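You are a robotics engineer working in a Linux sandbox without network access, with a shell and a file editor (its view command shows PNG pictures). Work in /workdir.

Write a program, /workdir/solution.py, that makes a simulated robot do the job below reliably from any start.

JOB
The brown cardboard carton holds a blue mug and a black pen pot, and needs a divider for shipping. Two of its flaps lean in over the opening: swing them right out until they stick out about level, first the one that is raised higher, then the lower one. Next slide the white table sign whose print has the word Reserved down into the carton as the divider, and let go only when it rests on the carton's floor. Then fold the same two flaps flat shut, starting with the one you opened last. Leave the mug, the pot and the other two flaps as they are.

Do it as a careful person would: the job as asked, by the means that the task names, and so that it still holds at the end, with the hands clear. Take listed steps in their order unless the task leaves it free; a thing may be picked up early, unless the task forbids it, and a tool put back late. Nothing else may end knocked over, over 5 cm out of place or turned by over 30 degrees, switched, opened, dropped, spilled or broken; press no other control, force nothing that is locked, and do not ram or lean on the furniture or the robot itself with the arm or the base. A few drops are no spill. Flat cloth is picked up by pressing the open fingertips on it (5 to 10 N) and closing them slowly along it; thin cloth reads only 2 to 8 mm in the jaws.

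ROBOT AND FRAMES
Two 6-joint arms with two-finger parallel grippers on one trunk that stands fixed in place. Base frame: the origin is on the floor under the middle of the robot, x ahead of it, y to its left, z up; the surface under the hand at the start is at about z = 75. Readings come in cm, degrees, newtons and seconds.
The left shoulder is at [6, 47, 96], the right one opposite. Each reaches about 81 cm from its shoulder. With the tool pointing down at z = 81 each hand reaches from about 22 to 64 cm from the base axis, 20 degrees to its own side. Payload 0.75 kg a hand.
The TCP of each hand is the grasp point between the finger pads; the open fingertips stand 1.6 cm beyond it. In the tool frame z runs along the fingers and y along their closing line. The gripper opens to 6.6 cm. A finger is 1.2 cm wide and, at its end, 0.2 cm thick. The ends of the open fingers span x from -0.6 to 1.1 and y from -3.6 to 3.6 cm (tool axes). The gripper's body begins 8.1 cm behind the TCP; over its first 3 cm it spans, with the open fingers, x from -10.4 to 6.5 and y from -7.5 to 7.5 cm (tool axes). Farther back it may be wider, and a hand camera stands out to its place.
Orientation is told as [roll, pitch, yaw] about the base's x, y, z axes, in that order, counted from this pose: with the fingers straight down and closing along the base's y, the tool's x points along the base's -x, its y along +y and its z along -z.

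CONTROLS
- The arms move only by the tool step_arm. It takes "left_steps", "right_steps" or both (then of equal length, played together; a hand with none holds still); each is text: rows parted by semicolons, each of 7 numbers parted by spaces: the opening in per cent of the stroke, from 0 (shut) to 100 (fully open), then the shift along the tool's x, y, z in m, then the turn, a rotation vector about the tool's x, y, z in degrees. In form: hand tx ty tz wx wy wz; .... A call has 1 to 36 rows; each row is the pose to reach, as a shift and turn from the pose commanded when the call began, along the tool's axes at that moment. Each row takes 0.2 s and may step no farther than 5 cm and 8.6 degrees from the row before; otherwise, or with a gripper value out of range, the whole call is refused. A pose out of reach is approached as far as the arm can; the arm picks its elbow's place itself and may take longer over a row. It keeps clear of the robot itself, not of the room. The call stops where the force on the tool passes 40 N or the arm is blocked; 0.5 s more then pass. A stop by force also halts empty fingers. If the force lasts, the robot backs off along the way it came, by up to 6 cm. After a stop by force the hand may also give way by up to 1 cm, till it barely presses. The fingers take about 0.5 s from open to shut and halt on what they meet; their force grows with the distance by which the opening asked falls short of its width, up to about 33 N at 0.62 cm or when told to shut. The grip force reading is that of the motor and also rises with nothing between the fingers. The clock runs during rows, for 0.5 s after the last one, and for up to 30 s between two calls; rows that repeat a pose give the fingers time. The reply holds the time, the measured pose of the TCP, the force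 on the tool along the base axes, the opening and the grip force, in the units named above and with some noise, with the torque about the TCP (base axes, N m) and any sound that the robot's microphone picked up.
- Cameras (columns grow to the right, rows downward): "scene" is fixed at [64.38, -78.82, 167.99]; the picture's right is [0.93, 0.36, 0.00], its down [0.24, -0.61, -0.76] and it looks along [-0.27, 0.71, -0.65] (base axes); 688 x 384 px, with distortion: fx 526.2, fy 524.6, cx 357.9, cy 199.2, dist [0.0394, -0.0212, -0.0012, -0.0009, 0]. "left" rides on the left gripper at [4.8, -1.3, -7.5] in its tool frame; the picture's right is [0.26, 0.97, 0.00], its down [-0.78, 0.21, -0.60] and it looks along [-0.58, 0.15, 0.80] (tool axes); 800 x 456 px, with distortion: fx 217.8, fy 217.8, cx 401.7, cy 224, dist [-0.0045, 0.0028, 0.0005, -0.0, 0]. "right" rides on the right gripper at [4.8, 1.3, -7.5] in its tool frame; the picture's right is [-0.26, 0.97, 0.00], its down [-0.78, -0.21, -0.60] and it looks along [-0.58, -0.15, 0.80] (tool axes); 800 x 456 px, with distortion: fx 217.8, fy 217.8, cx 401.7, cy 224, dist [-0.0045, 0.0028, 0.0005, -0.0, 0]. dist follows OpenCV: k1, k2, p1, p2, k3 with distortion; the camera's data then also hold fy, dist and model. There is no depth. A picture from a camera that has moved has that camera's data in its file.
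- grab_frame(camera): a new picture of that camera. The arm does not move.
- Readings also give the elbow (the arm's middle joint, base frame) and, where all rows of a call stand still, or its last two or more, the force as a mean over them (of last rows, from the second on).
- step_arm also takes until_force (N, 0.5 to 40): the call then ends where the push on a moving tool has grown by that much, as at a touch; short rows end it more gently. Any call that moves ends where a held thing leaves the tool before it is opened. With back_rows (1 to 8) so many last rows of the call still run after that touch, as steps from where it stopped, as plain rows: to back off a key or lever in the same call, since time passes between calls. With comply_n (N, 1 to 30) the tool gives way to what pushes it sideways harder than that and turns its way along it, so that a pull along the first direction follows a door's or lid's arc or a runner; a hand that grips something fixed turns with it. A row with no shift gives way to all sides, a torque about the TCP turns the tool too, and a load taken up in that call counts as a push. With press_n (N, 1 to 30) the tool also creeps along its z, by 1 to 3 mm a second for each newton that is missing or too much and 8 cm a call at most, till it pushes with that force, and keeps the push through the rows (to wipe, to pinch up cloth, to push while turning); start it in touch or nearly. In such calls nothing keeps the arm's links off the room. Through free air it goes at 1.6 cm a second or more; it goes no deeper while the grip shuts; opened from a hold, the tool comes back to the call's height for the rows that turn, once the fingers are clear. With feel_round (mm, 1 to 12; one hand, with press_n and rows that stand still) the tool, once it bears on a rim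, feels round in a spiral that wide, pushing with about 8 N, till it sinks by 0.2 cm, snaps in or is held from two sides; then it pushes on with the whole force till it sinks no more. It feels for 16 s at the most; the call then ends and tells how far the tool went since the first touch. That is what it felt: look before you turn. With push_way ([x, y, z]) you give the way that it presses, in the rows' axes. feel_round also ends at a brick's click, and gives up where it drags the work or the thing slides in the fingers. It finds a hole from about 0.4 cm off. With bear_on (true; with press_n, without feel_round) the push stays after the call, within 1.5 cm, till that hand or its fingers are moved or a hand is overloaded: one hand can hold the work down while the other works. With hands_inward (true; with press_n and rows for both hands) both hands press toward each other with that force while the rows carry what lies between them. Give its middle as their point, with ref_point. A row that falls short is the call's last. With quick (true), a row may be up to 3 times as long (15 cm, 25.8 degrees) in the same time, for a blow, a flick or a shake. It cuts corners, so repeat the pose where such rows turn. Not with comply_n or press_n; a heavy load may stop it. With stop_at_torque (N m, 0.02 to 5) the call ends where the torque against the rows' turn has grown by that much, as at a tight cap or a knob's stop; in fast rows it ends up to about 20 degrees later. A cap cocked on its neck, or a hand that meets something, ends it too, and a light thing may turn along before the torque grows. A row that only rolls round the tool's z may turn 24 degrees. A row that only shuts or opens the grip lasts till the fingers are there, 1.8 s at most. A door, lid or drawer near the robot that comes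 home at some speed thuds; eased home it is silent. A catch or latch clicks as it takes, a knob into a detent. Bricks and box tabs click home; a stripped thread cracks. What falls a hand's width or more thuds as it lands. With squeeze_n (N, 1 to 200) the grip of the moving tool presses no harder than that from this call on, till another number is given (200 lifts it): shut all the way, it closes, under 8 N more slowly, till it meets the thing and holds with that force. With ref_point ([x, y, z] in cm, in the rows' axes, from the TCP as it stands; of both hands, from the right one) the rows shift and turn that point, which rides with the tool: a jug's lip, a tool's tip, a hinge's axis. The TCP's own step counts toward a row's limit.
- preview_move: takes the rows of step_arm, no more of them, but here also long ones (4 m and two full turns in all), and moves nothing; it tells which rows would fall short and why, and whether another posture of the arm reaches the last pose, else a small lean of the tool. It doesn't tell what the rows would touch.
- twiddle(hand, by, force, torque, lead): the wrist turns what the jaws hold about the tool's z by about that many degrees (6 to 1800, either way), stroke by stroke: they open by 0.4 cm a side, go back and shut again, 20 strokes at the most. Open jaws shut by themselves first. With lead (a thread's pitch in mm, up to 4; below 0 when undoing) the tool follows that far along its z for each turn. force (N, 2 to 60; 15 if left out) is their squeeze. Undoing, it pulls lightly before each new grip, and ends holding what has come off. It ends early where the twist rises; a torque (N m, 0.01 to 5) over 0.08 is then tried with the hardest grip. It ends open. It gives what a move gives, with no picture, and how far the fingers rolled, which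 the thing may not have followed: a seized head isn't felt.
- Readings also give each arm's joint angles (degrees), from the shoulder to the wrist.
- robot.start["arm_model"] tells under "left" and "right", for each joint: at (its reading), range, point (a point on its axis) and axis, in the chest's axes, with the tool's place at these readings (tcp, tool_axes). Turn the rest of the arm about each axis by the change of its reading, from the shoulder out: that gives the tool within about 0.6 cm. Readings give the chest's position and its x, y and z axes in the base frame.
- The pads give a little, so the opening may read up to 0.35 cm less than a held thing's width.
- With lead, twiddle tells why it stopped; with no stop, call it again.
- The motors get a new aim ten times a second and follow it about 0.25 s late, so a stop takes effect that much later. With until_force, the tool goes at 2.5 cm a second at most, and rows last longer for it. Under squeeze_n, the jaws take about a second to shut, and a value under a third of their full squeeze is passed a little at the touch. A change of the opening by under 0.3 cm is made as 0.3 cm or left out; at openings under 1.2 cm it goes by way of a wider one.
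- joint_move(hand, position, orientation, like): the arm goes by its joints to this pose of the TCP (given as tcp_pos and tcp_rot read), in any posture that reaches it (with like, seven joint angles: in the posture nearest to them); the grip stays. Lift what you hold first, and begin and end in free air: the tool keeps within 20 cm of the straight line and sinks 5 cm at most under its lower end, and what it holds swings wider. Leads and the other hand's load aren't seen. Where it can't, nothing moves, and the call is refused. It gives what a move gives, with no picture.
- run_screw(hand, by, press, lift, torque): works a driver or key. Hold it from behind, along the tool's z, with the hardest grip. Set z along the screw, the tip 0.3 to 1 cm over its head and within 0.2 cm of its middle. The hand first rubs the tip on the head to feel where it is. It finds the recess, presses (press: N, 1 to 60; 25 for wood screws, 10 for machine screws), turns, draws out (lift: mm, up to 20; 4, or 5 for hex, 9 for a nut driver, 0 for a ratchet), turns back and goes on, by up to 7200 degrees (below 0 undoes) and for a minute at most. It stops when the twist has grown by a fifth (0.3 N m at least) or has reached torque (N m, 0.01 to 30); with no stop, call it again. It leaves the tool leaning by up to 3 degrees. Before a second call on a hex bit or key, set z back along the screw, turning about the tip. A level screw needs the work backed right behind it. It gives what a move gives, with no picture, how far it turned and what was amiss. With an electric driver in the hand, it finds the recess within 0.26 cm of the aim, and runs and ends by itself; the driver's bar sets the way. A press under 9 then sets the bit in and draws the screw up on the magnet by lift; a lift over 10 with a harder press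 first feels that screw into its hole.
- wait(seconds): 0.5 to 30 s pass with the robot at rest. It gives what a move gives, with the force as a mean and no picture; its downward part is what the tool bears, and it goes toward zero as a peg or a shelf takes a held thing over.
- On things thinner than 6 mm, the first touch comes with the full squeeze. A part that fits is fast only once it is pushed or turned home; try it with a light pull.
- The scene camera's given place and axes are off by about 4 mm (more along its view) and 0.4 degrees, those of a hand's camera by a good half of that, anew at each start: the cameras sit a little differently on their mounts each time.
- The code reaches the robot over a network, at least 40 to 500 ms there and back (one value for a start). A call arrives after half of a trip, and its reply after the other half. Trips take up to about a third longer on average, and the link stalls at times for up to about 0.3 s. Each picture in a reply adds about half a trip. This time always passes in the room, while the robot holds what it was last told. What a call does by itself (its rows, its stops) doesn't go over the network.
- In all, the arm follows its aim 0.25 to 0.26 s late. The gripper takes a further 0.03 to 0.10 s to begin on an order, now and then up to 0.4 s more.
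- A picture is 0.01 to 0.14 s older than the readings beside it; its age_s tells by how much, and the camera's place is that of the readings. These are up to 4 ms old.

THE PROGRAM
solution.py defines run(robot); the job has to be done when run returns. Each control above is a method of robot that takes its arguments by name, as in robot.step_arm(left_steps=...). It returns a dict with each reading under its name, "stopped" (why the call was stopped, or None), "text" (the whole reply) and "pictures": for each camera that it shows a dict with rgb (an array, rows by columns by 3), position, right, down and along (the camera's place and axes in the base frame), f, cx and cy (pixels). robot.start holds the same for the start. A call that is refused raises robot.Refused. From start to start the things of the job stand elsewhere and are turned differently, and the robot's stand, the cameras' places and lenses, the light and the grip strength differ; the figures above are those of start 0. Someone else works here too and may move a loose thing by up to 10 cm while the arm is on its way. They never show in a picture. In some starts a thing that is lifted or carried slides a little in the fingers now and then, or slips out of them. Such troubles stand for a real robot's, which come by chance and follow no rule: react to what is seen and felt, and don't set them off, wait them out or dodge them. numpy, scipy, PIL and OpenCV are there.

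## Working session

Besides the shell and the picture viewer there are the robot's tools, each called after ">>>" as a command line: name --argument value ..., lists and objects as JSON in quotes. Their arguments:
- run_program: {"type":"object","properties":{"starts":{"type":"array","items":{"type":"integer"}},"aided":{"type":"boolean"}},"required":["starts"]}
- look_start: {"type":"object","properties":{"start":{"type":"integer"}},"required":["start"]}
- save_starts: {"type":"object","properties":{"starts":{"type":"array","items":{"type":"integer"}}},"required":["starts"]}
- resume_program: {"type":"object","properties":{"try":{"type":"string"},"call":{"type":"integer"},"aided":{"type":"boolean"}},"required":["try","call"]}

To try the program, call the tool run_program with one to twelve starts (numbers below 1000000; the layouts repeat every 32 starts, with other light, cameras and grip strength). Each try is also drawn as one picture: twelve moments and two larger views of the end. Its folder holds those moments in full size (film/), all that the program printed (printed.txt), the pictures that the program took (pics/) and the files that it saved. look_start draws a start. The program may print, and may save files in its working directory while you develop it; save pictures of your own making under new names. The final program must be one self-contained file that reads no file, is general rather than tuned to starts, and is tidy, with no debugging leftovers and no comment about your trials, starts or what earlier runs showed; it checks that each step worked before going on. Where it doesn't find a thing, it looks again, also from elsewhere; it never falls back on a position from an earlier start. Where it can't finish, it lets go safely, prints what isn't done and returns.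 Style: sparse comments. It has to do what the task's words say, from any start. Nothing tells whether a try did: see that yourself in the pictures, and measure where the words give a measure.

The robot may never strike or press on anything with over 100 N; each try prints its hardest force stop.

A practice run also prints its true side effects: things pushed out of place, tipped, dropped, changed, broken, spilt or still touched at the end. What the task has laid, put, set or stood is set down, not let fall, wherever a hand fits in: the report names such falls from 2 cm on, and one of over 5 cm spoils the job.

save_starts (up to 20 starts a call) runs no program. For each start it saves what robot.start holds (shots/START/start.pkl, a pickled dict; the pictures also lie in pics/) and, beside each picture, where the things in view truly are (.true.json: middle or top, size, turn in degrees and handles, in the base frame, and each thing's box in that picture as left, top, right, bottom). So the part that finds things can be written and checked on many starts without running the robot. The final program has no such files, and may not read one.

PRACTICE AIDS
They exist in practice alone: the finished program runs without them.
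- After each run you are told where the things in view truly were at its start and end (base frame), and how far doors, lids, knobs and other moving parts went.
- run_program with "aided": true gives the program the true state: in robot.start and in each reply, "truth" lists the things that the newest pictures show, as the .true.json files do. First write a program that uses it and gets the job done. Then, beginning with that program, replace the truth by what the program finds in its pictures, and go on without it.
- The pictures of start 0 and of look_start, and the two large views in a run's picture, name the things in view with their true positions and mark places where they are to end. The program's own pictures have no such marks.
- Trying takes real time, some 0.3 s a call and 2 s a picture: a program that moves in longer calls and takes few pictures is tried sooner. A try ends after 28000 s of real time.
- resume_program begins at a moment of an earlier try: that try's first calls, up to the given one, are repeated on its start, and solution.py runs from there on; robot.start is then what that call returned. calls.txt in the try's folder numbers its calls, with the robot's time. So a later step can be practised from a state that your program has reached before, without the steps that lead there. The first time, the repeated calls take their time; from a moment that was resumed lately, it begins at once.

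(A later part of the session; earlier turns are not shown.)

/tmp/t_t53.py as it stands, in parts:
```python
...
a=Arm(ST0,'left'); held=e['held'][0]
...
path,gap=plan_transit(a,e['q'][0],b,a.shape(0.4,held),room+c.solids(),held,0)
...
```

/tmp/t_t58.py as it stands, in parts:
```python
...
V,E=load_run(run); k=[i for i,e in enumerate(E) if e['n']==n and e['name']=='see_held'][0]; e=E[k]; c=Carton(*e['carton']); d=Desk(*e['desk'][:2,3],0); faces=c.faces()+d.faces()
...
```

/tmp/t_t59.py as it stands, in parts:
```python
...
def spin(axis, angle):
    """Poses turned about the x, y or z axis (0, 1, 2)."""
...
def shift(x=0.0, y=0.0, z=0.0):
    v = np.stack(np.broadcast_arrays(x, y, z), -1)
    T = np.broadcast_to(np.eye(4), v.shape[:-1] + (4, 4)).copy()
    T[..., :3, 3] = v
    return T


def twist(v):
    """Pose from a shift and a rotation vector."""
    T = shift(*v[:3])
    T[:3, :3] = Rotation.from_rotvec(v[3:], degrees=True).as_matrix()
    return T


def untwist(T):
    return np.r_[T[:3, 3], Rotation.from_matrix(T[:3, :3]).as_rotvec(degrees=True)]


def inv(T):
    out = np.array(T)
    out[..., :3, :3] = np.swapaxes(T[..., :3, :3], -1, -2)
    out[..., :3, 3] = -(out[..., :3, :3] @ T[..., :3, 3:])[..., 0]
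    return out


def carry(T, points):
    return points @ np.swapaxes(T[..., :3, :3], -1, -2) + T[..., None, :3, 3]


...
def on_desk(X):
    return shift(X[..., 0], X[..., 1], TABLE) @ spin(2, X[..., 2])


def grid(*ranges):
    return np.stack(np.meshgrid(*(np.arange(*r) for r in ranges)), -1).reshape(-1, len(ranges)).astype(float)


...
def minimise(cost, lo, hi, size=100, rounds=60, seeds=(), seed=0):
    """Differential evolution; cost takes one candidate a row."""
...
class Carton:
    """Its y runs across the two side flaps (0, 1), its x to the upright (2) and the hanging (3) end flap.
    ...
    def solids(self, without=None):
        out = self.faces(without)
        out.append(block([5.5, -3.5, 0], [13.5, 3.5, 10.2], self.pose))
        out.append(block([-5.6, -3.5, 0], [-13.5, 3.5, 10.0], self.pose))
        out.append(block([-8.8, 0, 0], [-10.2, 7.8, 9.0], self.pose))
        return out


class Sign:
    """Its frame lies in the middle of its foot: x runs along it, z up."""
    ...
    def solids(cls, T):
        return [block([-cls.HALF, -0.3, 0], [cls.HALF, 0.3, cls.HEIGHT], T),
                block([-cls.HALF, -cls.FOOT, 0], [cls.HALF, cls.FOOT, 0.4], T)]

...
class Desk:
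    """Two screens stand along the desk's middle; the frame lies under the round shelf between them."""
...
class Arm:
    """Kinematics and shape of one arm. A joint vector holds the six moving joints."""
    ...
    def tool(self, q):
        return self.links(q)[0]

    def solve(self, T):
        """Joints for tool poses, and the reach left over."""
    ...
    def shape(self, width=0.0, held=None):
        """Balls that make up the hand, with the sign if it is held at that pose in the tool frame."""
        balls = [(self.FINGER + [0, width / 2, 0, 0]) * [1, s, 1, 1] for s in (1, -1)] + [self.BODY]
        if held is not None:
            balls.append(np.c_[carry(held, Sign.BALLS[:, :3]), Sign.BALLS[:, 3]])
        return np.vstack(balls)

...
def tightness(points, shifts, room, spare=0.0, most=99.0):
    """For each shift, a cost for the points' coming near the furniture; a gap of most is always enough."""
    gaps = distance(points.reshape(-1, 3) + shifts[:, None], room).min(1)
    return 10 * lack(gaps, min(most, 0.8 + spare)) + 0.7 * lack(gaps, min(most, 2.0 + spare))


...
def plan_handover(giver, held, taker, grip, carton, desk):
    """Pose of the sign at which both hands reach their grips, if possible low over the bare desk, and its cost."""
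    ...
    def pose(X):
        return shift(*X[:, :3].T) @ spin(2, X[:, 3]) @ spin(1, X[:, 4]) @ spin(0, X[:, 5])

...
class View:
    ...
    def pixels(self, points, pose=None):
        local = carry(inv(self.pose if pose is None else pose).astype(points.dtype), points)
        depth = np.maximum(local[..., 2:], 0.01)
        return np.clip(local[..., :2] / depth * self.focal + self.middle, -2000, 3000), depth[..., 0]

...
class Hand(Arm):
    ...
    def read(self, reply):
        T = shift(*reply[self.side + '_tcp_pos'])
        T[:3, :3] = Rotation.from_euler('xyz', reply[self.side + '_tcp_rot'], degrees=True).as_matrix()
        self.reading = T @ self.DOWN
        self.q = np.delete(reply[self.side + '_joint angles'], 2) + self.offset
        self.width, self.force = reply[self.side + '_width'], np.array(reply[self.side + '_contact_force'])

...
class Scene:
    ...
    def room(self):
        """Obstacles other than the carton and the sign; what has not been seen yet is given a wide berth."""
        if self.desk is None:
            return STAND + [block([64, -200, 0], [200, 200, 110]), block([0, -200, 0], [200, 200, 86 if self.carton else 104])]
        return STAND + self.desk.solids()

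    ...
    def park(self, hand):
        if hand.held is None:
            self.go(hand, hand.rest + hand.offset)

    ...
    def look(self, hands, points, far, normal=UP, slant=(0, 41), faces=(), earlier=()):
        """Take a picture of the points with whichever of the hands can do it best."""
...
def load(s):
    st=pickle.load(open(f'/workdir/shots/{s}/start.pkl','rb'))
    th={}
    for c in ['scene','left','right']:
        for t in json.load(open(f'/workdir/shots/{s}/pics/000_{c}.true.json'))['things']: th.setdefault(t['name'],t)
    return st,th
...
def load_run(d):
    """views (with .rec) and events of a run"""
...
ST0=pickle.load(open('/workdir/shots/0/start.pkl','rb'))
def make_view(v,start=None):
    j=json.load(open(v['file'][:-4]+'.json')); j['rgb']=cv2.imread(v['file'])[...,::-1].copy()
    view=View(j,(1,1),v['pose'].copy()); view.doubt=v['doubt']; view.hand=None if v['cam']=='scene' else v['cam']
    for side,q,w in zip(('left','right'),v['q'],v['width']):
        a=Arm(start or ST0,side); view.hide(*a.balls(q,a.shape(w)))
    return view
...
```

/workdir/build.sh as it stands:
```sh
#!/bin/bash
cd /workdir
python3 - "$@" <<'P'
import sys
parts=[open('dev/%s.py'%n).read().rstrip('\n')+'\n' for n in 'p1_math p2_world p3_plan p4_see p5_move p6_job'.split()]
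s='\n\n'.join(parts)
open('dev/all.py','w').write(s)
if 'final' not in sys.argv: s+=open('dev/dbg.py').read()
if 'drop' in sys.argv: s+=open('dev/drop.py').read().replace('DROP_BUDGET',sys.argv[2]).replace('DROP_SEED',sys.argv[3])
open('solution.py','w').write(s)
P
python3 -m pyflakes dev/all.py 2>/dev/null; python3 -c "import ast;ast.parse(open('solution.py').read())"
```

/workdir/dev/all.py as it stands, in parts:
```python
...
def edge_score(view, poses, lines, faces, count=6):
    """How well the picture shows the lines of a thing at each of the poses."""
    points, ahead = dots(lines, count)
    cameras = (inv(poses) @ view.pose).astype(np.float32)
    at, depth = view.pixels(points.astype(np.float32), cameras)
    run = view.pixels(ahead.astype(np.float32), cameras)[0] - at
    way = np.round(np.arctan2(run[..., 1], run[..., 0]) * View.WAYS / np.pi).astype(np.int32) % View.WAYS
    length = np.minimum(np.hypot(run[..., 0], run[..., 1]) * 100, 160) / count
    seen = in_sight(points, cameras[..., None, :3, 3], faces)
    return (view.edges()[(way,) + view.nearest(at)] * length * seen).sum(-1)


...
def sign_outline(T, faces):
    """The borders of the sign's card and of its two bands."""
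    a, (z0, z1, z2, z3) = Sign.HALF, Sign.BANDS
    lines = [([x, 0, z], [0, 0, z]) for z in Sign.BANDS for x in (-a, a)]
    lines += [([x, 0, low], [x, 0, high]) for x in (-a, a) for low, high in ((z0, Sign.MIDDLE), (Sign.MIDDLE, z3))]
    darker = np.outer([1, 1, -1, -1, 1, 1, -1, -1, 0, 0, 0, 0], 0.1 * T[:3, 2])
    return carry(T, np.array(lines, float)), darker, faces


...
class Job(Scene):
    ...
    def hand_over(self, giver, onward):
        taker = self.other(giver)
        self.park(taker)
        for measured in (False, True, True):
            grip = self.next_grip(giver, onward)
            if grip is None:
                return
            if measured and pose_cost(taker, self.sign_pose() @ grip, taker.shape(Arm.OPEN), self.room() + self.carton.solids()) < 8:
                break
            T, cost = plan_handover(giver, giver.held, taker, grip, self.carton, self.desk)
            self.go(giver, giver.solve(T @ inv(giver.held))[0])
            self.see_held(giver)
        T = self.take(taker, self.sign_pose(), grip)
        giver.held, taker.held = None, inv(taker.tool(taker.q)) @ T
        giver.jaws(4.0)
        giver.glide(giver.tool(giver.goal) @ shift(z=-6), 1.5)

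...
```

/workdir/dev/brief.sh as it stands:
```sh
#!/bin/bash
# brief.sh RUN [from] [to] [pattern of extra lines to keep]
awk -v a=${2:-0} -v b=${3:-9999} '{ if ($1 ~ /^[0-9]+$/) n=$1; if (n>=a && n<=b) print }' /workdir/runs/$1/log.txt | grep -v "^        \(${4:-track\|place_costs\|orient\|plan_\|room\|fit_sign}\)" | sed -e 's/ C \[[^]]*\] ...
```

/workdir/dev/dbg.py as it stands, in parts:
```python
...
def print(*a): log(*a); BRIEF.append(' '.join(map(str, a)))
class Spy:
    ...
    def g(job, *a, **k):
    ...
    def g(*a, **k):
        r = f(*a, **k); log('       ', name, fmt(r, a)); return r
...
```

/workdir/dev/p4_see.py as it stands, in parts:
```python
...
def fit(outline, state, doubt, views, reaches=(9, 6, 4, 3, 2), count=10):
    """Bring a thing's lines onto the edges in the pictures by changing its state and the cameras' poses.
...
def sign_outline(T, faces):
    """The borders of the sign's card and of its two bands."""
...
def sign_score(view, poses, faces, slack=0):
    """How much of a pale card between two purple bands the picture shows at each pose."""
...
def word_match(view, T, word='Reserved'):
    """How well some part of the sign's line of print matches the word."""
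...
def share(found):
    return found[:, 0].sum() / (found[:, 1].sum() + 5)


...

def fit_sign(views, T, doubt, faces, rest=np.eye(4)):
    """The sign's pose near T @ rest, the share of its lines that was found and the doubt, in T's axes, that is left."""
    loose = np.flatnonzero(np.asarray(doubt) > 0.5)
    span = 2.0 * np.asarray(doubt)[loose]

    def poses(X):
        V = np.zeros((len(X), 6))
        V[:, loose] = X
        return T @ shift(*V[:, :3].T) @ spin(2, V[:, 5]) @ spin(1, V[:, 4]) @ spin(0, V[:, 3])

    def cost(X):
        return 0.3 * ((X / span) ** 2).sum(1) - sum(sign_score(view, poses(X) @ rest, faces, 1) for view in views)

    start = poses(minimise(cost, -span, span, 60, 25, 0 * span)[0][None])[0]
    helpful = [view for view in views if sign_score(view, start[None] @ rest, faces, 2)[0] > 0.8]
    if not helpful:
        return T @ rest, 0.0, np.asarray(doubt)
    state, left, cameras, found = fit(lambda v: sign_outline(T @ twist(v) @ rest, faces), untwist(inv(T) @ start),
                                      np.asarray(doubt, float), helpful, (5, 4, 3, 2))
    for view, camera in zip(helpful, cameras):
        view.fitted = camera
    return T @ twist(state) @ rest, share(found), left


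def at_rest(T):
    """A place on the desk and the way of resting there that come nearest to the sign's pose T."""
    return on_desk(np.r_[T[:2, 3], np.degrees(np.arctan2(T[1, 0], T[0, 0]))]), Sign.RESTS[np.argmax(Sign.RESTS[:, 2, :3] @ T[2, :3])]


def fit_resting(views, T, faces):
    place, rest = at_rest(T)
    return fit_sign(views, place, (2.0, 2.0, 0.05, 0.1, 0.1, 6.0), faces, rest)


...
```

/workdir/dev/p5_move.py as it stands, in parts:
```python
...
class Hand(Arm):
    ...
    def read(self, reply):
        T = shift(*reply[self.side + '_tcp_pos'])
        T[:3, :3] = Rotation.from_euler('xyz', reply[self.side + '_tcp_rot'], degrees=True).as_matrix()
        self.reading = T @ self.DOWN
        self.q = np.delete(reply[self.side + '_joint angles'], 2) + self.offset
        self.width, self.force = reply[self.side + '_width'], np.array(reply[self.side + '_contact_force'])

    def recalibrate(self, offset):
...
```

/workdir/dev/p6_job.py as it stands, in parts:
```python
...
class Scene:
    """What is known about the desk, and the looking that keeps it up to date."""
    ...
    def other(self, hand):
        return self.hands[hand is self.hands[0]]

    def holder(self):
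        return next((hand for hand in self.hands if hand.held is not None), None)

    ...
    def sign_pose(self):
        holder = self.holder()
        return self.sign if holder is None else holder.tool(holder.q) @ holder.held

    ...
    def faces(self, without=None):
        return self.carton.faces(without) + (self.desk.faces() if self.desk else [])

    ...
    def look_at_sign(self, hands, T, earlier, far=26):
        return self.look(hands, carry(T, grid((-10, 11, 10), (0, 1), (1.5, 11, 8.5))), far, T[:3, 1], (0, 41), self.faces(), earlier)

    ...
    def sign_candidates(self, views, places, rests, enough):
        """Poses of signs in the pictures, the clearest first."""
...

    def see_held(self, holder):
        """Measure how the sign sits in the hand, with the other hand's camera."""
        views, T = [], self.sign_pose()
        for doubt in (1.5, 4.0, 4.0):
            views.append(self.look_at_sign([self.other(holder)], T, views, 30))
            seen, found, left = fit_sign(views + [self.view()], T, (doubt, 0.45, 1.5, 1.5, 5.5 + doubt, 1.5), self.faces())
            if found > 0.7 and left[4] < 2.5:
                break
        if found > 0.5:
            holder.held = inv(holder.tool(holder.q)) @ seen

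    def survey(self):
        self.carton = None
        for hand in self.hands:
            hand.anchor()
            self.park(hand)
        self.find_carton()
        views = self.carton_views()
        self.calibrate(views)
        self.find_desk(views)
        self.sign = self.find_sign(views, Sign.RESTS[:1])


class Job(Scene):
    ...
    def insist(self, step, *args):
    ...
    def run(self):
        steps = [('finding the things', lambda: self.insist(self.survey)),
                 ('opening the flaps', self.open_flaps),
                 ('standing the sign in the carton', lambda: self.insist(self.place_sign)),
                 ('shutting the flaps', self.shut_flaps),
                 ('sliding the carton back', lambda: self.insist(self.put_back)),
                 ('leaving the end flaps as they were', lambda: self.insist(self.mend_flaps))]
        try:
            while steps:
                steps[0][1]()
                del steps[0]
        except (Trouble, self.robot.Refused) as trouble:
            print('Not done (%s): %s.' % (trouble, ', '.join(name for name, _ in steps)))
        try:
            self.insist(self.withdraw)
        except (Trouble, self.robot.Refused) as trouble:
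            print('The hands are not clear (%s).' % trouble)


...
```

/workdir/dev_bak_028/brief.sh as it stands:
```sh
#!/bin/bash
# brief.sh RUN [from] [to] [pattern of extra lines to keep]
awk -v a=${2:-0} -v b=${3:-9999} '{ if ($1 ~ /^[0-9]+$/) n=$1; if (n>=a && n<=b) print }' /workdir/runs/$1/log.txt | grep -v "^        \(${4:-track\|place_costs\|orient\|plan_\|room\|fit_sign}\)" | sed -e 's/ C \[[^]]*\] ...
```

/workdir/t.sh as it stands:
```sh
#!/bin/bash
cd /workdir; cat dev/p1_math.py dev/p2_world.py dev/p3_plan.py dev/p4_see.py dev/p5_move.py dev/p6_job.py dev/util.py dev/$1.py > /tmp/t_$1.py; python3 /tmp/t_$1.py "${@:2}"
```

```bash
cd /workdir && python3 - <<'E'
s=open('dev/p4_see.py').read()
old=s[s.index("def fit_sign"):s.index("def at_rest")]
new='''def fit_sign(views, T, doubt, faces, rest=np.eye(4)):
    """The sign's pose near T @ rest, the share of its lines that was found and the doubt, in T's axes, that is left."""
    doubt = np.asarray(doubt, float)
    loose = doubt > 0.5
    span = 2 * doubt[loose]

    def poses(X):
        V = np.zeros((len(X), 6))
        V[:, loose] = X
        return T @ shift(*V[:, :3].T) @ spin(2, V[:, 5]) @ spin(1, V[:, 4]) @ spin(0, V[:, 3])

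    def search(slack):
        def cost(X):
            return 0.3 * ((X / span) ** 2).sum(1) - sum(sign_score(view, poses(X) @ rest, faces, slack) for view in views)
        return minimise(cost, -span, span, 60, 25, 0 * span)[0]

    starts = poses(np.array([0 * span, search(1), search(3)]))
    helpful = [view for view in views if sign_score(view, starts @ rest, faces, 2).max() > 0.8]
    if not helpful:
        return T @ rest, 0.0, doubt
    fits = [fit(lambda v: sign_outline(T @ twist(v) @ rest, faces), untwist(start), doubt, helpful, (5, 4, 3, 2))
            for start in inv(T) @ starts]
    state, left, cameras, found = max(fits, key=lambda one: (one[3] @ [2, -1]).sum() - 3 * ((one[0] / doubt) ** 2).sum())
    for view, camera in zip(helpful, cameras):
        view.fitted = camera
    return T @ twist(state) @ rest, share(found), left


'''
open('/tmp/old_fit.py','w').write(old.replace('def fit_sign','def old_fit_sign'))
open('dev/p4_see.py','w').write(s.replace(old,new))
s=open('dev/p6_job.py').read()
old=s[s.index("    def see_held"):s.index("    def survey")]
new='''    def see_held(self, holder):
        """Measure with the other hand's camera how the sign sits in the hand; it may have pivoted or slid there."""
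        views, T, grip = [], self.sign_pose(), shift(*inv(holder.held)[:3, 3])
        for _ in range(3):
            views.append(self.look_at_sign([self.other(holder)], T, views, 30))
            doubt = (0.6 + 0.3 * len(views), 0.45, 1.3, 1.5, 5 + 3 * len(views), 1.5)
            seen, found, left = fit_sign(views + [self.view()], T @ grip, doubt, self.faces(), inv(grip))
            if found > 0.7 and left[4] < 2.5:
                break
        if found > 0.6:
            holder.held = inv(holder.tool(holder.q)) @ seen

'''
open('dev/p6_job.py','w').write(s.replace(old,new))
E
cat /tmp/old_fit.py > dev/t60.py; cat >> dev/t60.py <<'E'
R=[];Q=[]; new_fit=fit_sign
for d in sorted(glob.glob('runs/019*')+glob.glob('runs/02[24-8]*'))[int(sys.argv[1])::2]:
    run=os.path.basename(d); V,E=load_run(run)
    for k,e in enumerate(E):
        if e['name'] not in('see_held','inspect_sign') or 'table sign' not in e['truth']: continue
        c=Carton(*e['carton']); desk=Desk(*e['desk'][:2,3],0); faces=c.faces()+desk.faces()
        vs=[v for v in V if E[k-1]['n']<v['n']<=e['n']]
        if len(vs)<2 or vs[-1]['cam']!='scene': continue
        hs=[v for v in vs if v['cam']!='scene']; G=e['truth']['table sign']; g=G['centre']; tilt=G['tilt']
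        t=e['truth']; a,b=np.array(t['carton near flap']['pivot']),np.array(t['carton far flap']['pivot']); g=g+np.r_[c.state[:2]-((a+b)/2)[:2],0]
        err=lambda S: np.r_[(carry(S,np.array([[0,0,5.4]]))[0]-g)@S[:3,:3],np.degrees(np.arccos(min(1,S[2,2])))-tilt]
        W=[make_view(v) for v in hs+vs[-1:]]
        if e['name']=='see_held':
            T=hs[0]['sign']; w=int(e['held'][0] is None); P=shift(*(inv(T)@Arm(ST0,('left','right')[w]).tool(hs[0]['q'][w]))[:3,3])
            for m in range(1,len(hs)+1):
                S,f,l=new_fit(W[:m]+W[-1:],T@P,(0.6+0.3*m,0.45,1.3,1.5,5+3*m,1.5),faces,inv(P))
                if f>0.7 and l[4]<2.5: break
            R.append((run,e['n'],m,f,err(S if f>0.6 else T)))
        elif E[k+1]['name']=='see_sign' and tilt<5:
            job=Scene.__new__(Scene); job.carton,job.desk=c,desk; row=[]
            for fit_sign in (old_fit_sign,new_fit):
                for w in W: w.fitted=None
                T=next(job.sign_candidates(W[-2:-1],grid((-12,13,1.2),(-12,13,1.2),(0,180,6))+[*g[:2],0],Sign.RESTS[:1],0.6),None)
                if T is None: row.append((np.zeros(4),0,0)); continue
                T,f,l=fit_resting(W,T,faces); row.append((err(T),f,word_match(W[-2],T)))
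            Q.append((run,row))
pickle.dump((R,Q),open('/tmp/held%s.pkl'%sys.argv[1],'wb'))
E
export OMP_NUM_THREADS=1; cp dev/t60.py dev/t60b.py; timeout 570 ./t.sh t60 0 & timeout 570 ./t.sh t60b 1; wait; cat > /tmp/a.py <<'E'
import pickle,numpy as np
np.set_printoptions(precision=2,suppress=True,linewidth=200)
A,B=pickle.load(open('/tmp/held0.pkl','rb')),pickle.load(open('/tmp/held1.pkl','rb')); R=A[0]+B[0]; Q=A[1]+B[1]
e=np.array([r[4] for r in R]); print(len(R),'held rms',np.sqrt((e**2).mean(0)),'max',np.abs(e).max(0),'low',[(r[0],round(r[3],2)) for r in R if r[3]<0.7])
for k in (0,1):
    e=np.array([q[1][k][0] for q in Q]); f=np.array([q[1][k][1] for q in Q]); w=np.array([q[1][k][2] for q in Q])
    print(len(Q),'rest rms',np.sqrt((e**2).mean(0)),'max',np.abs(e).max(0),'share',np.sort(f)[:5],'word',np.sort(w)[:6])
E
python3 /tmp/a.py
```

```text
76 held rms [0.44 0.3  0.44 1.2 ] max [1.52 1.03 1.71 5.17] low [('019_start48', np.float64(0.68))]
46 rest rms [0.91 0.61 0.01 0.01] max [5.62 1.7  0.01 0.02] share [0.66 0.77 0.77 0.78 0.8 ] word [0.38 0.56 0.56 0.58 0.58 0.58]
46 rest rms [0.95 0.62 0.01 0.01] max [5.56 1.7  0.01 0.02] share [0.68 0.75 0.77 0.77 0.8 ] word [0.37 0.56 0.56 0.57 0.58 0.58]
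```

```bash
cd /workdir && python3 - <<'E'
s=open('dev/p6_job.py').read()
s=s.replace('''                 ('leaving the end flaps as they were', lambda: self.insist(self.mend_flaps))]''','''                 ('leaving the end flaps as they were', lambda: self.insist(self.mend_flaps)),
                 ('keeping the flaps shut', self.shut_flaps)]''')
s=s.replace("except (Trouble, self.robot.Refused) as trouble:","except Exception as trouble:")
open('dev/p6_job.py','w').write(s)
s=open('dev/p5_move.py').read()
print('force uses', s.count('.force'), open('dev/p6_job.py').read().count('.force'))
s=s.replace("        self.width, self.force = reply[self.side + '_width'], np.array(reply[self.side + '_contact_force'])\n","        self.width = reply[self.side + '_width']\n")
open('dev/p5_move.py','w').write(s)
E
./build.sh final; python3 - <<'E'
import re,ast,collections
s=open('/workdir/solution.py').read(); t=ast.parse(s)
cnt=collections.Counter(re.findall(r'[A-Za-z_]\w*',s))
names=set()
for n in ast.walk(t):
    if isinstance(n,(ast.FunctionDef,ast.ClassDef)): names.add(n.name)
    if isinstance(n,ast.Name) and isinstance(n.ctx,ast.Store): names.add(n.id)
    if isinstance(n,ast.Attribute) and isinstance(n.ctx,ast.Store): names.add(n.attr)
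    if isinstance(n,ast.alias): names.add(n.asname or n.name)
print('once:',[n for n in names if cnt[n]<2])
for f in ast.walk(t):
    if isinstance(f,ast.FunctionDef):
        loads={n.id for n in ast.walk(f) if isinstance(n,ast.Name) and isinstance(n.ctx,ast.Load)}
        st={n.id for n in ast.walk(f) if isinstance(n,ast.Name) and isinstance(n.ctx,ast.Store)}|{a.arg for a in f.args.args}
        u=st-loads-{'_','self','cls'}
        if u: print(f.name,u)
L=s.split('\n'); print(len(L),'lines; longest',max(map(len,L)),'; >130:',sum(len(l)>130 for l in L),'; comments',sum('#' in l for l in L))
for i,l in enumerate(L):
    if '#' in l and '----' not in l or len(l)>130: print(i+1,l.strip()[:170])
E
grep -n -i 'truth\|debug\|pickle\|open(' solution.py
```

```text
force uses 1 0
once: ['z1', 'z2']
edge_score {'depth'}
sign_outline {'z2', 'z1'}
hand_over {'cost'}
1870 lines; longest 136 ; >130: 8 ; comments 25
131 # per flap: way out, hinge's distance from the middle, hinge's height, half width, length
134 LEANING = (-45, -45, 3, 128)   # the flaps' angles to begin a search from
136 BALANCE, GYRATION = np.array([-1.0, -0.4]), 13.0   # middle and radius of its friction on the desk
191 RESTS = shift(z=[0, 2.44, 2.44]) @ spin(0, [0, 103, -103])   # standing, or fallen on either face
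242 # balls (x, y, z, radius) in the tool frame
245 RIDGES = np.array([[x, y, -7.7] for x in (-2.8, 2.6) for y in (-2.6, 2.6)])   # of the shut fingers, from their tip
258 # one branch only: elbow up, wrist bent and away from its singular pose
467 near = [tightness(points, (starts + part * (ends - starts)) @ carton.pose[:3, :2].T, room, 0, now) for part in (0.33, 0.67, 1)]
510 bent = min(42, a[2], b[2])   # in a straighter arm, friction reads as a large force
740 return cv2.remap(image, flat, None, cv2.INTER_LINEAR, borderMode=cv2.BORDER_REPLICATE).reshape(at.shape[:-1] + image.shape[2:])
1071 return on_desk(np.r_[T[:2, 3], np.degrees(np.arctan2(T[1, 0], T[0, 0]))]), Sign.RESTS[np.argmax(Sign.RESTS[:, 2, :3] @ T[2, :3])]
1080 """The pose that the pictures bear out best of a sign that rests or leans near that place, and the share of its lines found."""
1266 self.home = self.found = None          # the carton's place and its flaps' angles to begin with
1267 self.expected = self.doubted = None    # poses of the sign
1350 return self.look(hands, carry(T, grid((-10, 11, 10), (0, 1), (1.5, 11, 8.5))), far, T[:3, 1], (0, 41), self.faces(), earlier)
1397 states = [fit(carton_outline, self.carton.state, np.array([1.5, 1.5, 3, 2, 2, 2, 2]), [view]) for view in (before, self.view())]
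1569 HOPELESS = 25   # a plan that costs more would hit something or fall short
1570 NUDGE = 1.4     # the least slide that is worth making
1614 """Slide the carton along its y, then its x, with the flap set ajar if no hand gets in. Returns whether that can be done."""
1739 if measured and pose_cost(taker, self.sign_pose() @ grip, taker.shape(Arm.OPEN), self.room() + self.carton.solids()) < 8:
```

```bash
cd /workdir && python3 - <<'E'
def sub(f,*pairs):
    s=open('dev/%s.py'%f).read()
    for a,b in pairs:
        assert s.count(a)==1,(f,a); s=s.replace(a,b)
    open('dev/%s.py'%f,'w').write(s)
sub('p3_plan',('''    near = [tightness(points, (starts + part * (ends - starts)) @ carton.pose[:3, :2].T, room, 0, now) for part in (0.33, 0.67, 1)]
''','''    near = [tightness(points, moves @ carton.pose[:3, :2].T, room, 0, now) for moves in np.linspace(starts, ends, 4)[1:]]
'''))
sub('p4_see',('''        return cv2.remap(image, flat, None, cv2.INTER_LINEAR, borderMode=cv2.BORDER_REPLICATE).reshape(at.shape[:-1] + image.shape[2:])
''','''        values = cv2.remap(image, flat, None, cv2.INTER_LINEAR, borderMode=cv2.BORDER_REPLICATE)
        return values.reshape(at.shape[:-1] + image.shape[2:])
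'''),
('''    return on_desk(np.r_[T[:2, 3], np.degrees(np.arctan2(T[1, 0], T[0, 0]))]), Sign.RESTS[np.argmax(Sign.RESTS[:, 2, :3] @ T[2, :3])]
''','''    place = on_desk(np.r_[T[:2, 3], np.degrees(np.arctan2(T[1, 0], T[0, 0]))])
    return place, Sign.RESTS[np.argmax(Sign.RESTS[:, 2, :3] @ T[2, :3])]
'''),
('The pose that the pictures bear out best of a sign that rests or leans near that place, and the share of its lines found.','The likeliest pose of a sign that rests or leans near that place, and the share of its lines that was found.'),
('''    at, depth = view.pixels(points.astype(np.float32), cameras)
''','''    at = view.pixels(points.astype(np.float32), cameras)[0]
'''),
('a, (z0, z1, z2, z3) = Sign.HALF, Sign.BANDS','a, (foot, *_, top) = Sign.HALF, Sign.BANDS'),
('((z0, Sign.MIDDLE), (Sign.MIDDLE, z3))','((foot, Sign.MIDDLE), (Sign.MIDDLE, top))'))
sub('p6_job',('''        return self.look(hands, carry(T, grid((-10, 11, 10), (0, 1), (1.5, 11, 8.5))), far, T[:3, 1], (0, 41), self.faces(), earlier)
''','''        card = carry(T, grid((-10, 11, 10), (0, 1), (1.5, 11, 8.5)))
        return self.look(hands, card, far, T[:3, 1], (0, 41), self.faces(), earlier)
'''),
('''        states = [fit(carton_outline, self.carton.state, np.array([1.5, 1.5, 3, 2, 2, 2, 2]), [view]) for view in (before, self.view())]
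        return np.abs(states[0][0] - states[1][0])[:2].max() < 1.0 and share(states[1][3]) > share(states[0][3]) - 0.15
''','''        doubt = np.array([1.5, 1.5, 3, 2, 2, 2, 2])
        then, now = (fit(carton_outline, self.carton.state, doubt, [view]) for view in (before, self.view()))
        return np.abs(then[0] - now[0])[:2].max() < 1.0 and share(now[3]) > share(then[3]) - 0.15
'''),
('Slide the carton along its y, then its x, with the flap set ajar if no hand gets in. Returns whether that can be done.','Slide the carton along its y, then its x, with the flap ajar if no hand gets in. Returns whether that can be done.'),
('''        taker = self.other(giver)
        self.park(taker)
''','''        taker, solids = self.other(giver), self.room() + self.carton.solids()
        self.park(taker)
'''),
('taker.shape(Arm.OPEN), self.room() + self.carton.solids()) < 8','taker.shape(Arm.OPEN), solids) < 8'),
('T, cost = plan_handover(giver, giver.held, taker, grip, self.carton, self.desk)','T = plan_handover(giver, giver.held, taker, grip, self.carton, self.desk)[0]'))
E
./build.sh
```

```text
(no output)
```

>>> run_program --starts '[99,115,109,120,125,136]' --aided true

```text
start 99: the program ran to its end; ended at 492 s after 161 calls; force stops 1, the hardest at 40 N; side effects: none; picture: runs/030_start99/film.png
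truly, at the start (base frame, cm): carton near flap middle [37.7, 0.7, 94.0], turned to -35.1 degrees (shut -90.0, open 104.0); carton far flap middle [41.5, -17.7, 91.9], turned to -60.2 degrees (shut -90.0, open 72.0); table sign middle [46.9, 37.9, 80.4], turned -124.0 degrees; carton top [39.8, -9.5, 75.4], turned -168.0 degrees; carton wall flap middle [25.6, -12.5, 96.6], turned to 3.0 degrees (shut -90.0, open 3.0); pen pot middle [30.5, -11.4, 80.3], turned -168.0 degrees; open carton middle [39.8, -9.5, 82.0], turned -168.0 degrees; mug middle [49.5, -9.3, 80.1], turned -78.0 degrees; carton room flap middle [58.6, -5.6, 85.0], turned to 128.2 degrees (shut -90.0, open 128.0)
truly, at the end (base frame, cm): carton near flap middle [38.3, -2.2, 88.5], turned to -90.0 degrees (shut -90.0, open 104.0); carton far flap middle [41.3, -16.9, 88.5], turned to -90.0 degrees (shut -90.0, open 72.0); table sign middle [40.3, -9.5, 80.8], turned 102.0 degrees; carton wall flap middle [25.5, -12.5, 96.6], turned to 3.1 degrees (shut -90.0, open 3.0); place card middle [35.0, -47.2, 75.1], turned -85.0 degrees
truly, parts that move: carton near flap turns from -90 (shut) to 104 (open) degrees: -35.1 at the start, -90 to 99.2 on the way, -90 at the end; carton far flap turns from -90 (shut) to 72 (open) degrees: -60.2 at the start, -90 to 95.3 on the way, -90 at the end; carton wall flap turns from -90 (shut) to 3 (open) degrees: 3 at the start, 3 to 3.1 on the way, 3.1 at the end; carton room flap turns from -90 (shut) to 128 (open) degrees: 128.2 at the start, 128.2 to 128.9 on the way, 128.9 at the end
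f0>98 | f1>95 | pick | !! 97 step_arm ['stopped in row 2 (left hand): the force on the tool passed its limit at 40 N (the readings are from after th | set_down | Setback: the left arm was stopped: stopped in row 2 (left hand): the force on the tool passed its limit at 40 N (the readings are from after the stop); the commanded pose is now the measured one. | set_down | f1>-89 | f0>-89 | 161 calls 492 s, 335 MB, cpu 161 s

start 115: the program ran to its end; ended at 502 s after 167 calls; force stops 0; side effects: none; picture: runs/030_start115/film.png
truly, at the start (base frame, cm): carton near flap middle [64.8, -17.2, 94.0], turned to -35.1 degrees (shut -90.0, open 104.0); carton far flap middle [54.0, -1.8, 91.9], turned to -60.2 degrees (shut -90.0, open 72.0); table sign middle [43.7, 23.8, 80.4], turned 109.0 degrees; carton room flap middle [43.1, -19.8, 85.0], turned to 128.2 degrees (shut -90.0, open 128.0); mug middle [50.0, -12.7, 80.1], turned 125.0 degrees; open carton middle [58.8, -8.7, 82.0], turned 35.0 degrees; carton wall flap middle [70.7, -0.3, 96.6], turned to 3.0 degrees (shut -90.0, open 3.0)
truly, at the end (base frame, cm): carton near flap middle [63.2, -14.5, 88.5], turned to -90.0 degrees (shut -90.0, open 104.0); carton far flap middle [54.5, -2.2, 88.5], turned to -90.0 degrees (shut -90.0, open 72.0); table sign middle [60.9, -10.3, 80.8], turned 142.0 degrees; place card middle [30.0, -56.3, 75.1], turned -85.0 degrees
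truly, parts that move: carton near flap turns from -90 (shut) to 104 (open) degrees: -35.1 at the start, -90 to 100 on the way, -90 at the end; carton far flap turns from -90 (shut) to 72 (open) degrees: -60.2 at the start, -90 to 99.7 on the way, -90 at the end; carton room flap turns from -90 (shut) to 128 (open) degrees: 128.2 at the start, 128.2 to 129.1 on the way, 129.1 at the end; carton wall flap turns from -90 (shut) to 3 (open) degrees: 3 at the start, 3 to 3.1 on the way, 3.1 at the end
slide | f0>100 | f1>98 | pick | set_down | f1>-89 | f0>-89 | slide | 167 calls 502 s, 355 MB, cpu 152 s

start 109: the program ran to its end; ended at 634 s after 207 calls; force stops 0; side effects: none; picture: runs/030_start109/film.png
truly, at the start (base frame, cm): carton near flap middle [59.5, -21.1, 94.0], turned to -35.1 degrees (shut -90.0, open 104.0); carton far flap middle [41.6, -15.3, 91.9], turned to -60.2 degrees (shut -90.0, open 72.0); table sign middle [39.9, 30.5, 80.4], turned -17.0 degrees; carton wall flap middle [54.1, -4.1, 96.6], turned to 3.0 degrees (shut -90.0, open 3.0); carton room flap middle [43.6, -36.1, 85.0], turned to 128.2 degrees (shut -90.0, open 128.0); mug middle [44.9, -26.4, 80.1], turned 162.0 degrees; open carton middle [49.6, -17.9, 82.0], turned 72.0 degrees; pen pot middle [52.6, -8.9, 80.3], turned 72.0 degrees
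truly, at the end (base frame, cm): carton near flap middle [55.9, -20.4, 88.5], turned to -90.0 degrees (shut -90.0, open 104.0); carton far flap middle [41.7, -15.4, 88.5], turned to -90.0 degrees (shut -90.0, open 72.0); table sign middle [47.3, -17.7, 80.8], turned 162.0 degrees; carton room flap middle [42.4, -35.9, 84.9], turned to 129.4 degrees (shut -90.0, open 128.0); place card middle [25.0, -51.2, 75.1], turned -85.0 degrees
truly, parts that move: carton near flap turns from -90 (shut) to 104 (open) degrees: -35.1 at the start, -90 to 103.4 on the way, -90 at the end; carton far flap turns from -90 (shut) to 72 (open) degrees: -60.2 at the start, -90 to 100.3 on the way, -90 at the end; carton wall flap turns from -90 (shut) to 3 (open) degrees: 3 at the start, 3 to 3.1 on the way, 3.1 at the end; carton room flap turns from -90 (shut) to 128 (open) degrees: 128.2 at the start, 128.2 to 129.4 on the way, 129.4 at the end; right cable flap turns from 0 (shut) to 100 (open) degrees: -0 at the start, -0 to -0 on the way, -0 at the end; left cable flap turns from 0 (shut) to 100 (open) degrees: -0 at the start, -0 to -0 on the way, -0 at the end
slide | f0>102 | f1>99 | pick | hand_over | set_down | f1>2 | f1>-90 | f0>-89 | slide | 207 calls 634 s, 330 MB, cpu 233 s

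start 120: the program ran to its end; ended at 934 s after 286 calls; force stops 0; side effects: none; picture: runs/030_start120/film.png
truly, at the start (base frame, cm): carton near flap middle [59.2, -38.6, 94.0], turned to -35.1 degrees (shut -90.0, open 104.0); carton far flap middle [40.4, -38.5, 91.9], turned to -60.2 degrees (shut -90.0, open 72.0); table sign middle [35.4, 14.7, 80.4], turned 179.0 degrees; carton wall flap middle [48.9, -24.0, 96.6], turned to 3.0 degrees (shut -90.0, open 3.0); carton room flap middle [48.7, -57.7, 85.0], turned to 128.2 degrees (shut -90.0, open 128.0); open carton middle [48.8, -38.5, 82.0], turned 90.0 degrees; place card middle [25.0, -69.4, 75.1], turned -85.0 degrees
truly, at the end (base frame, cm): carton near flap middle [56.5, -38.7, 88.5], turned to -90.0 degrees (shut -90.0, open 104.0); carton far flap middle [41.5, -38.1, 88.5], turned to -90.0 degrees (shut -90.0, open 72.0); table sign middle [48.4, -37.3, 80.8], turned 178.0 degrees; carton room flap middle [48.3, -57.4, 84.8], turned to 130.3 degrees (shut -90.0, open 128.0); carton wall flap middle [49.5, -23.9, 96.6], turned to 3.2 degrees (shut -90.0, open 3.0)
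truly, parts that move: carton near flap turns from -90 (shut) to 104 (open) degrees: -35.1 at the start, -90 to 98.8 on the way, -90 at the end; carton far flap turns from -90 (shut) to 72 (open) degrees: -60.2 at the start, -90 to 98 on the way, -90 at the end; carton wall flap turns from -90 (shut) to 3 (open) degrees: 3 at the start, 3 to 3.2 on the way, 3.2 at the end; carton room flap turns from -90 (shut) to 128 (open) degrees: 128.2 at the start, 128.2 to 130.3 on the way, 130.3 at the end; left cable flap turns from 0 (shut) to 100 (open) degrees: -0 at the start, -0 to -0 on the way, -0 at the end; back leaf of the table 9 card turns from 0 (shut) to 180 (open) degrees: -0 at the start, -0 to -0 on the way, -0 at the end
slide | slide | f0>49 | slide | slide | f0>98 | f1>99 | pick | hand_over | set_down | f1>-90 | f0>-90 | slide | slide | slide | 286 calls 934 s, 329 MB, cpu 351 s

start 125: the program ran to its end; ended at 494 s after 163 calls; force stops 0; side effects: none; picture: runs/030_start125/film.png
truly, at the start (base frame, cm): carton near flap middle [45.1, 0.1, 94.0], turned to -35.1 degrees (shut -90.0, open 104.0); carton far flap middle [48.9, -18.3, 91.9], turned to -60.2 degrees (shut -90.0, open 72.0); table sign middle [55.6, 29.0, 80.4], turned -96.0 degrees; carton wall flap middle [33.0, -13.1, 96.6], turned to 3.0 degrees (shut -90.0, open 3.0); pen pot middle [37.9, -12.1, 80.3], turned -168.0 degrees; open carton middle [47.2, -10.1, 82.0], turned -168.0 degrees; mug middle [56.9, -9.9, 80.1], turned -78.0 degrees; carton room flap middle [66.0, -6.1, 85.0], turned to 128.2 degrees (shut -90.0, open 128.0); place card middle [30.0, -43.6, 75.1], turned -85.0 degrees; back leaf of the table 9 card middle [30.0, -43.6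, 75.0], turned to -0.0 degrees (shut 0.0, open 180.0)
truly, at the end (base frame, cm): carton near flap middle [45.6, -2.8, 88.5], turned to -90.0 degrees (shut -90.0, open 104.0); carton far flap middle [48.7, -17.4, 88.5], turned to -90.0 degrees (shut -90.0, open 72.0); table sign middle [47.0, -8.7, 80.8], turned -76.0 degrees; place card middle [30.0, -43.6, 75.1], turned -85.0 degrees; carton wall flap middle [33.0, -13.1, 96.6], turned to 3.1 degrees (shut -90.0, open 3.0); place card middle [30.0, -60.6, 75.1], turned -92.0 degrees
truly, parts that move: carton near flap turns from -90 (shut) to 104 (open) degrees: -35.1 at the start, -90 to 100.8 on the way, -90 at the end; carton far flap turns from -90 (shut) to 72 (open) degrees: -60.2 at the start, -90 to 100.6 on the way, -90 at the end; carton wall flap turns from -90 (shut) to 3 (open) degrees: 3 at the start, 3 to 3.1 on the way, 3.1 at the end; carton room flap turns from -90 (shut) to 128 (open) degrees: 128.2 at the start, 128.2 to 128.9 on the way, 128.9 at the end; back leaf of the table 9 card turns from 0 (shut) to 180 (open) degrees: -0 at the start, -0 to -0 on the way, -0 at the end; right cable flap turns from 0 (shut) to 100 (open) degrees: -0 at the start, -0 to -0 on the way, -0 at the end
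f0>100 | f1>99 | pick | hand_over | set_down | f1>-89 | f0>-89 | 163 calls 494 s, 332 MB, cpu 153 s

start 136: the program ran to its end; ended at 637 s after 229 calls; force stops 0; side effects: none; picture: runs/030_start136/film.png
truly, at the start (base frame, cm): carton near flap middle [42.5, -17.6, 94.0], turned to -35.1 degrees (shut -90.0, open 104.0); carton far flap middle [55.7, -30.9, 91.9], turned to -60.2 degrees (shut -90.0, open 72.0); table sign middle [47.8, 9.8, 80.4], turned -37.0 degrees; carton wall flap middle [39.5, -35.3, 96.6], turned to 3.0 degrees (shut -90.0, open 3.0); pen pot middle [43.1, -31.7, 80.3], turned -135.0 degrees; open carton middle [49.8, -25.0, 82.0], turned -135.0 degrees; mug middle [57.8, -19.6, 80.1], turned -45.0 degrees; carton room flap middle [63.4, -11.5, 85.0], turned to 128.2 degrees (shut -90.0, open 128.0)
truly, at the end (base frame, cm): carton near flap middle [43.6, -19.9, 88.5], turned to -90.0 degrees (shut -90.0, open 104.0); carton far flap middle [54.5, -30.1, 88.5], turned to -90.0 degrees (shut -90.0, open 72.0); table sign middle [48.7, -24.5, 80.8], turned -43.0 degrees; carton wall flap middle [39.1, -35.7, 96.6], turned to 3.0 degrees (shut -90.0, open 3.0)
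truly, parts that move: carton near flap turns from -90 (shut) to 104 (open) degrees: -35.1 at the start, -90 to 99.6 on the way, -90 at the end; carton far flap turns from -90 (shut) to 72 (open) degrees: -60.2 at the start, -90 to 97.8 on the way, -90 at the end; carton wall flap turns from -90 (shut) to 3 (open) degrees: 3 at the start, 3 to 3.1 on the way, 3 at the end; carton room flap turns from -90 (shut) to 128 (open) degrees: 128.2 at the start, 128.2 to 129.4 on the way, 129.4 at the end; right cable flap turns from 0 (shut) to 100 (open) degrees: -0 at the start, -0 to -0 on the way, -0 at the end
pick | set_down | set_aside | slide | f0>48 | slide | f0>98 | f1>97 | pick | hand_over | set_down | f1>-89 | f0>-90 | slide | 229 calls 637 s, 325 MB, cpu 195 s
```

```bash
cd /workdir; for a in "030_start99 80 125" "030_start115 95 125"; do dev/brief.sh $a 'track\|plan_\|room' | sed 's/dC.*true \[[^]]*\]//' | cut -c1-130; echo; done; cat > dev/t61.py <<'E'
for run,a,b in (('030_start99',85,125),('030_start115',100,125)):
    V,E=load_run(run)
    for e in E:
        if a<=e['n']<=b and e['name'] in('see_held','set_down'):
            c=Carton(*e['carton']); arm=Arm(ST0,'left'); q=e['q'][0]
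            print(run,e['n'],e['name'],q.round(),'spare %.1f'%arm.solve(arm.tool(q))[1],'sign in carton',untwist(inv(c.pose)@e['sign']).round(1),'grip',None if e['held'][0] is None else untwist(inv(e['held'][0])).round())
E
./t.sh t61
```

```text
  85  282s take()   dS [ 0.2  0.8 -0. ] yaw 1 tilt 0/0
  88  285s pick()   dS [ 0.1  0.8 -0.1] yaw 0 tilt 1/0
        place_costs left 0.3
        fit_sign [47.1 38.7 78.1  0.7 -0.  56.3] share 0.91 left [0.4 0.4 0.4 1.  1.  1. ]
  92  295s see_held()   dS [-0.1  0.9 -0.2] yaw -1 tilt 1/0
        place_costs left 0.4
        place_costs left 0.3
!! 97 step_arm ['stopped in row 2 (left hand): the force on the tool passed its limit at 40 N (the readings are from after th
  98  320s set_down() raised  dS [0.2 0.1 0.8] yaw -1 tilt 0/2
Setback: the left arm was stopped: stopped in row 2 (left hand): the force on the tool passed its limit at 40 N (the readings are 
 102  326s see_carton()   dS [0.2 0.1 0.8] yaw -1 tilt 0/2
 102  326s recover()   dS [0.2 0.1 0.8] yaw -1 tilt 0/2
        place_costs left 0.3
        place_costs right 0.0
        place_costs left 0.4
        fit_sign [ 39.6  -9.5  78.    0.1   3.6 -77. ] share 0.72 left [0.5 0.2 0.5 0.8 1.4 0.8]
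 106  337s see_held()   dS [ 0.1 -0.3 -0.2] yaw -1 tilt 3/2
        place_costs left 0.1
        place_costs left 0.1
        edge_aside 1.00 0.23
 125  369s set_down()   dS [-0.3 -0.1 -0.4] yaw -1 tilt 0/0

  95  305s pick()   dS [-0.4  1.9 -0.1] yaw -0 tilt 1/0
        place_costs left 3.1
        fit_sign [ 41.   35.7  78.6   0.1  -1.4 107.8] share 0.90 left [0.4 0.4 0.5 1.2 1.1 1.1]
  99  313s see_held()   dS [-0.   1.5  0.4] yaw -0 tilt 1/0
        place_costs left 11.4
        place_costs left 10.9
        edge_aside 0.90 0.93
 119  353s set_down()   dS [-0.2  1.8 -0.4] yaw 1 tilt 0/0

030_start99 92 see_held [ 23.  18. 107. -24.  55.  94.] spare 19.9 sign in carton [ -16.7  -45.7    3.1   -0.1   -0.9 -135.2] grip [ -2.   0.   8.  -1. 161.   0.]
030_start99 98 set_down [ 56.  54.  41.   7.  67. -22.] spare 2.1 sign in carton [-0.  -0.1  4.  -0.1  0.1 91.2] grip [ -2.   0.   8.  -1. 161.   0.]
030_start99 106 see_held [ 56.  54.  41.   7.  67. -22.] spare 2.1 sign in carton [ 0.4  0.1  3.  -3.7  0.5 91.3] grip [ -3.   0.   9.   0. 158.   3.]
030_start99 125 set_down [ 55.  43.  57.   8.  58. -26.] spare 4.7 sign in carton [ 0.   0.3  0.   0.   0.  89.9] grip None
030_start115 119 set_down [ 49.  43.  66. -16.  31.  23.] spare 6.9 sign in carton [  0.5  -1.6   0.    0.    0.  106.2] grip None
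```

```bash
cd /workdir; ls; wc -l dev/p*.py; cat build.sh
```

```text
build.sh
dev
dev_bak_010
dev_bak_017
dev_bak_028
mont.py
pics
resume.sh
runs
shots
solution.py
start0
t.sh
tab.py
  122 dev/p1_math.py
  195 dev/p2_world.py
  368 dev/p3_plan.py
  417 dev/p4_see.py
  150 dev/p5_move.py
  617 dev/p6_job.py
 1869 total
#!/bin/bash
cd /workdir
python3 - "$@" <<'P'
import sys
parts=[open('dev/%s.py'%n).read().rstrip('\n')+'\n' for n in 'p1_math p2_world p3_plan p4_see p5_move p6_job'.split()]
s='\n\n'.join(parts)
open('dev/all.py','w').write(s)
if 'final' not in sys.argv: s+=open('dev/dbg.py').read()
if 'drop' in sys.argv: s+=open('dev/drop.py').read().replace('DROP_BUDGET',sys.argv[2]).replace('DROP_SEED',sys.argv[3])
open('solution.py','w').write(s)
P
python3 -m pyflakes dev/all.py 2>/dev/null; python3 -c "import ast;ast.parse(open('solution.py').read())"
```

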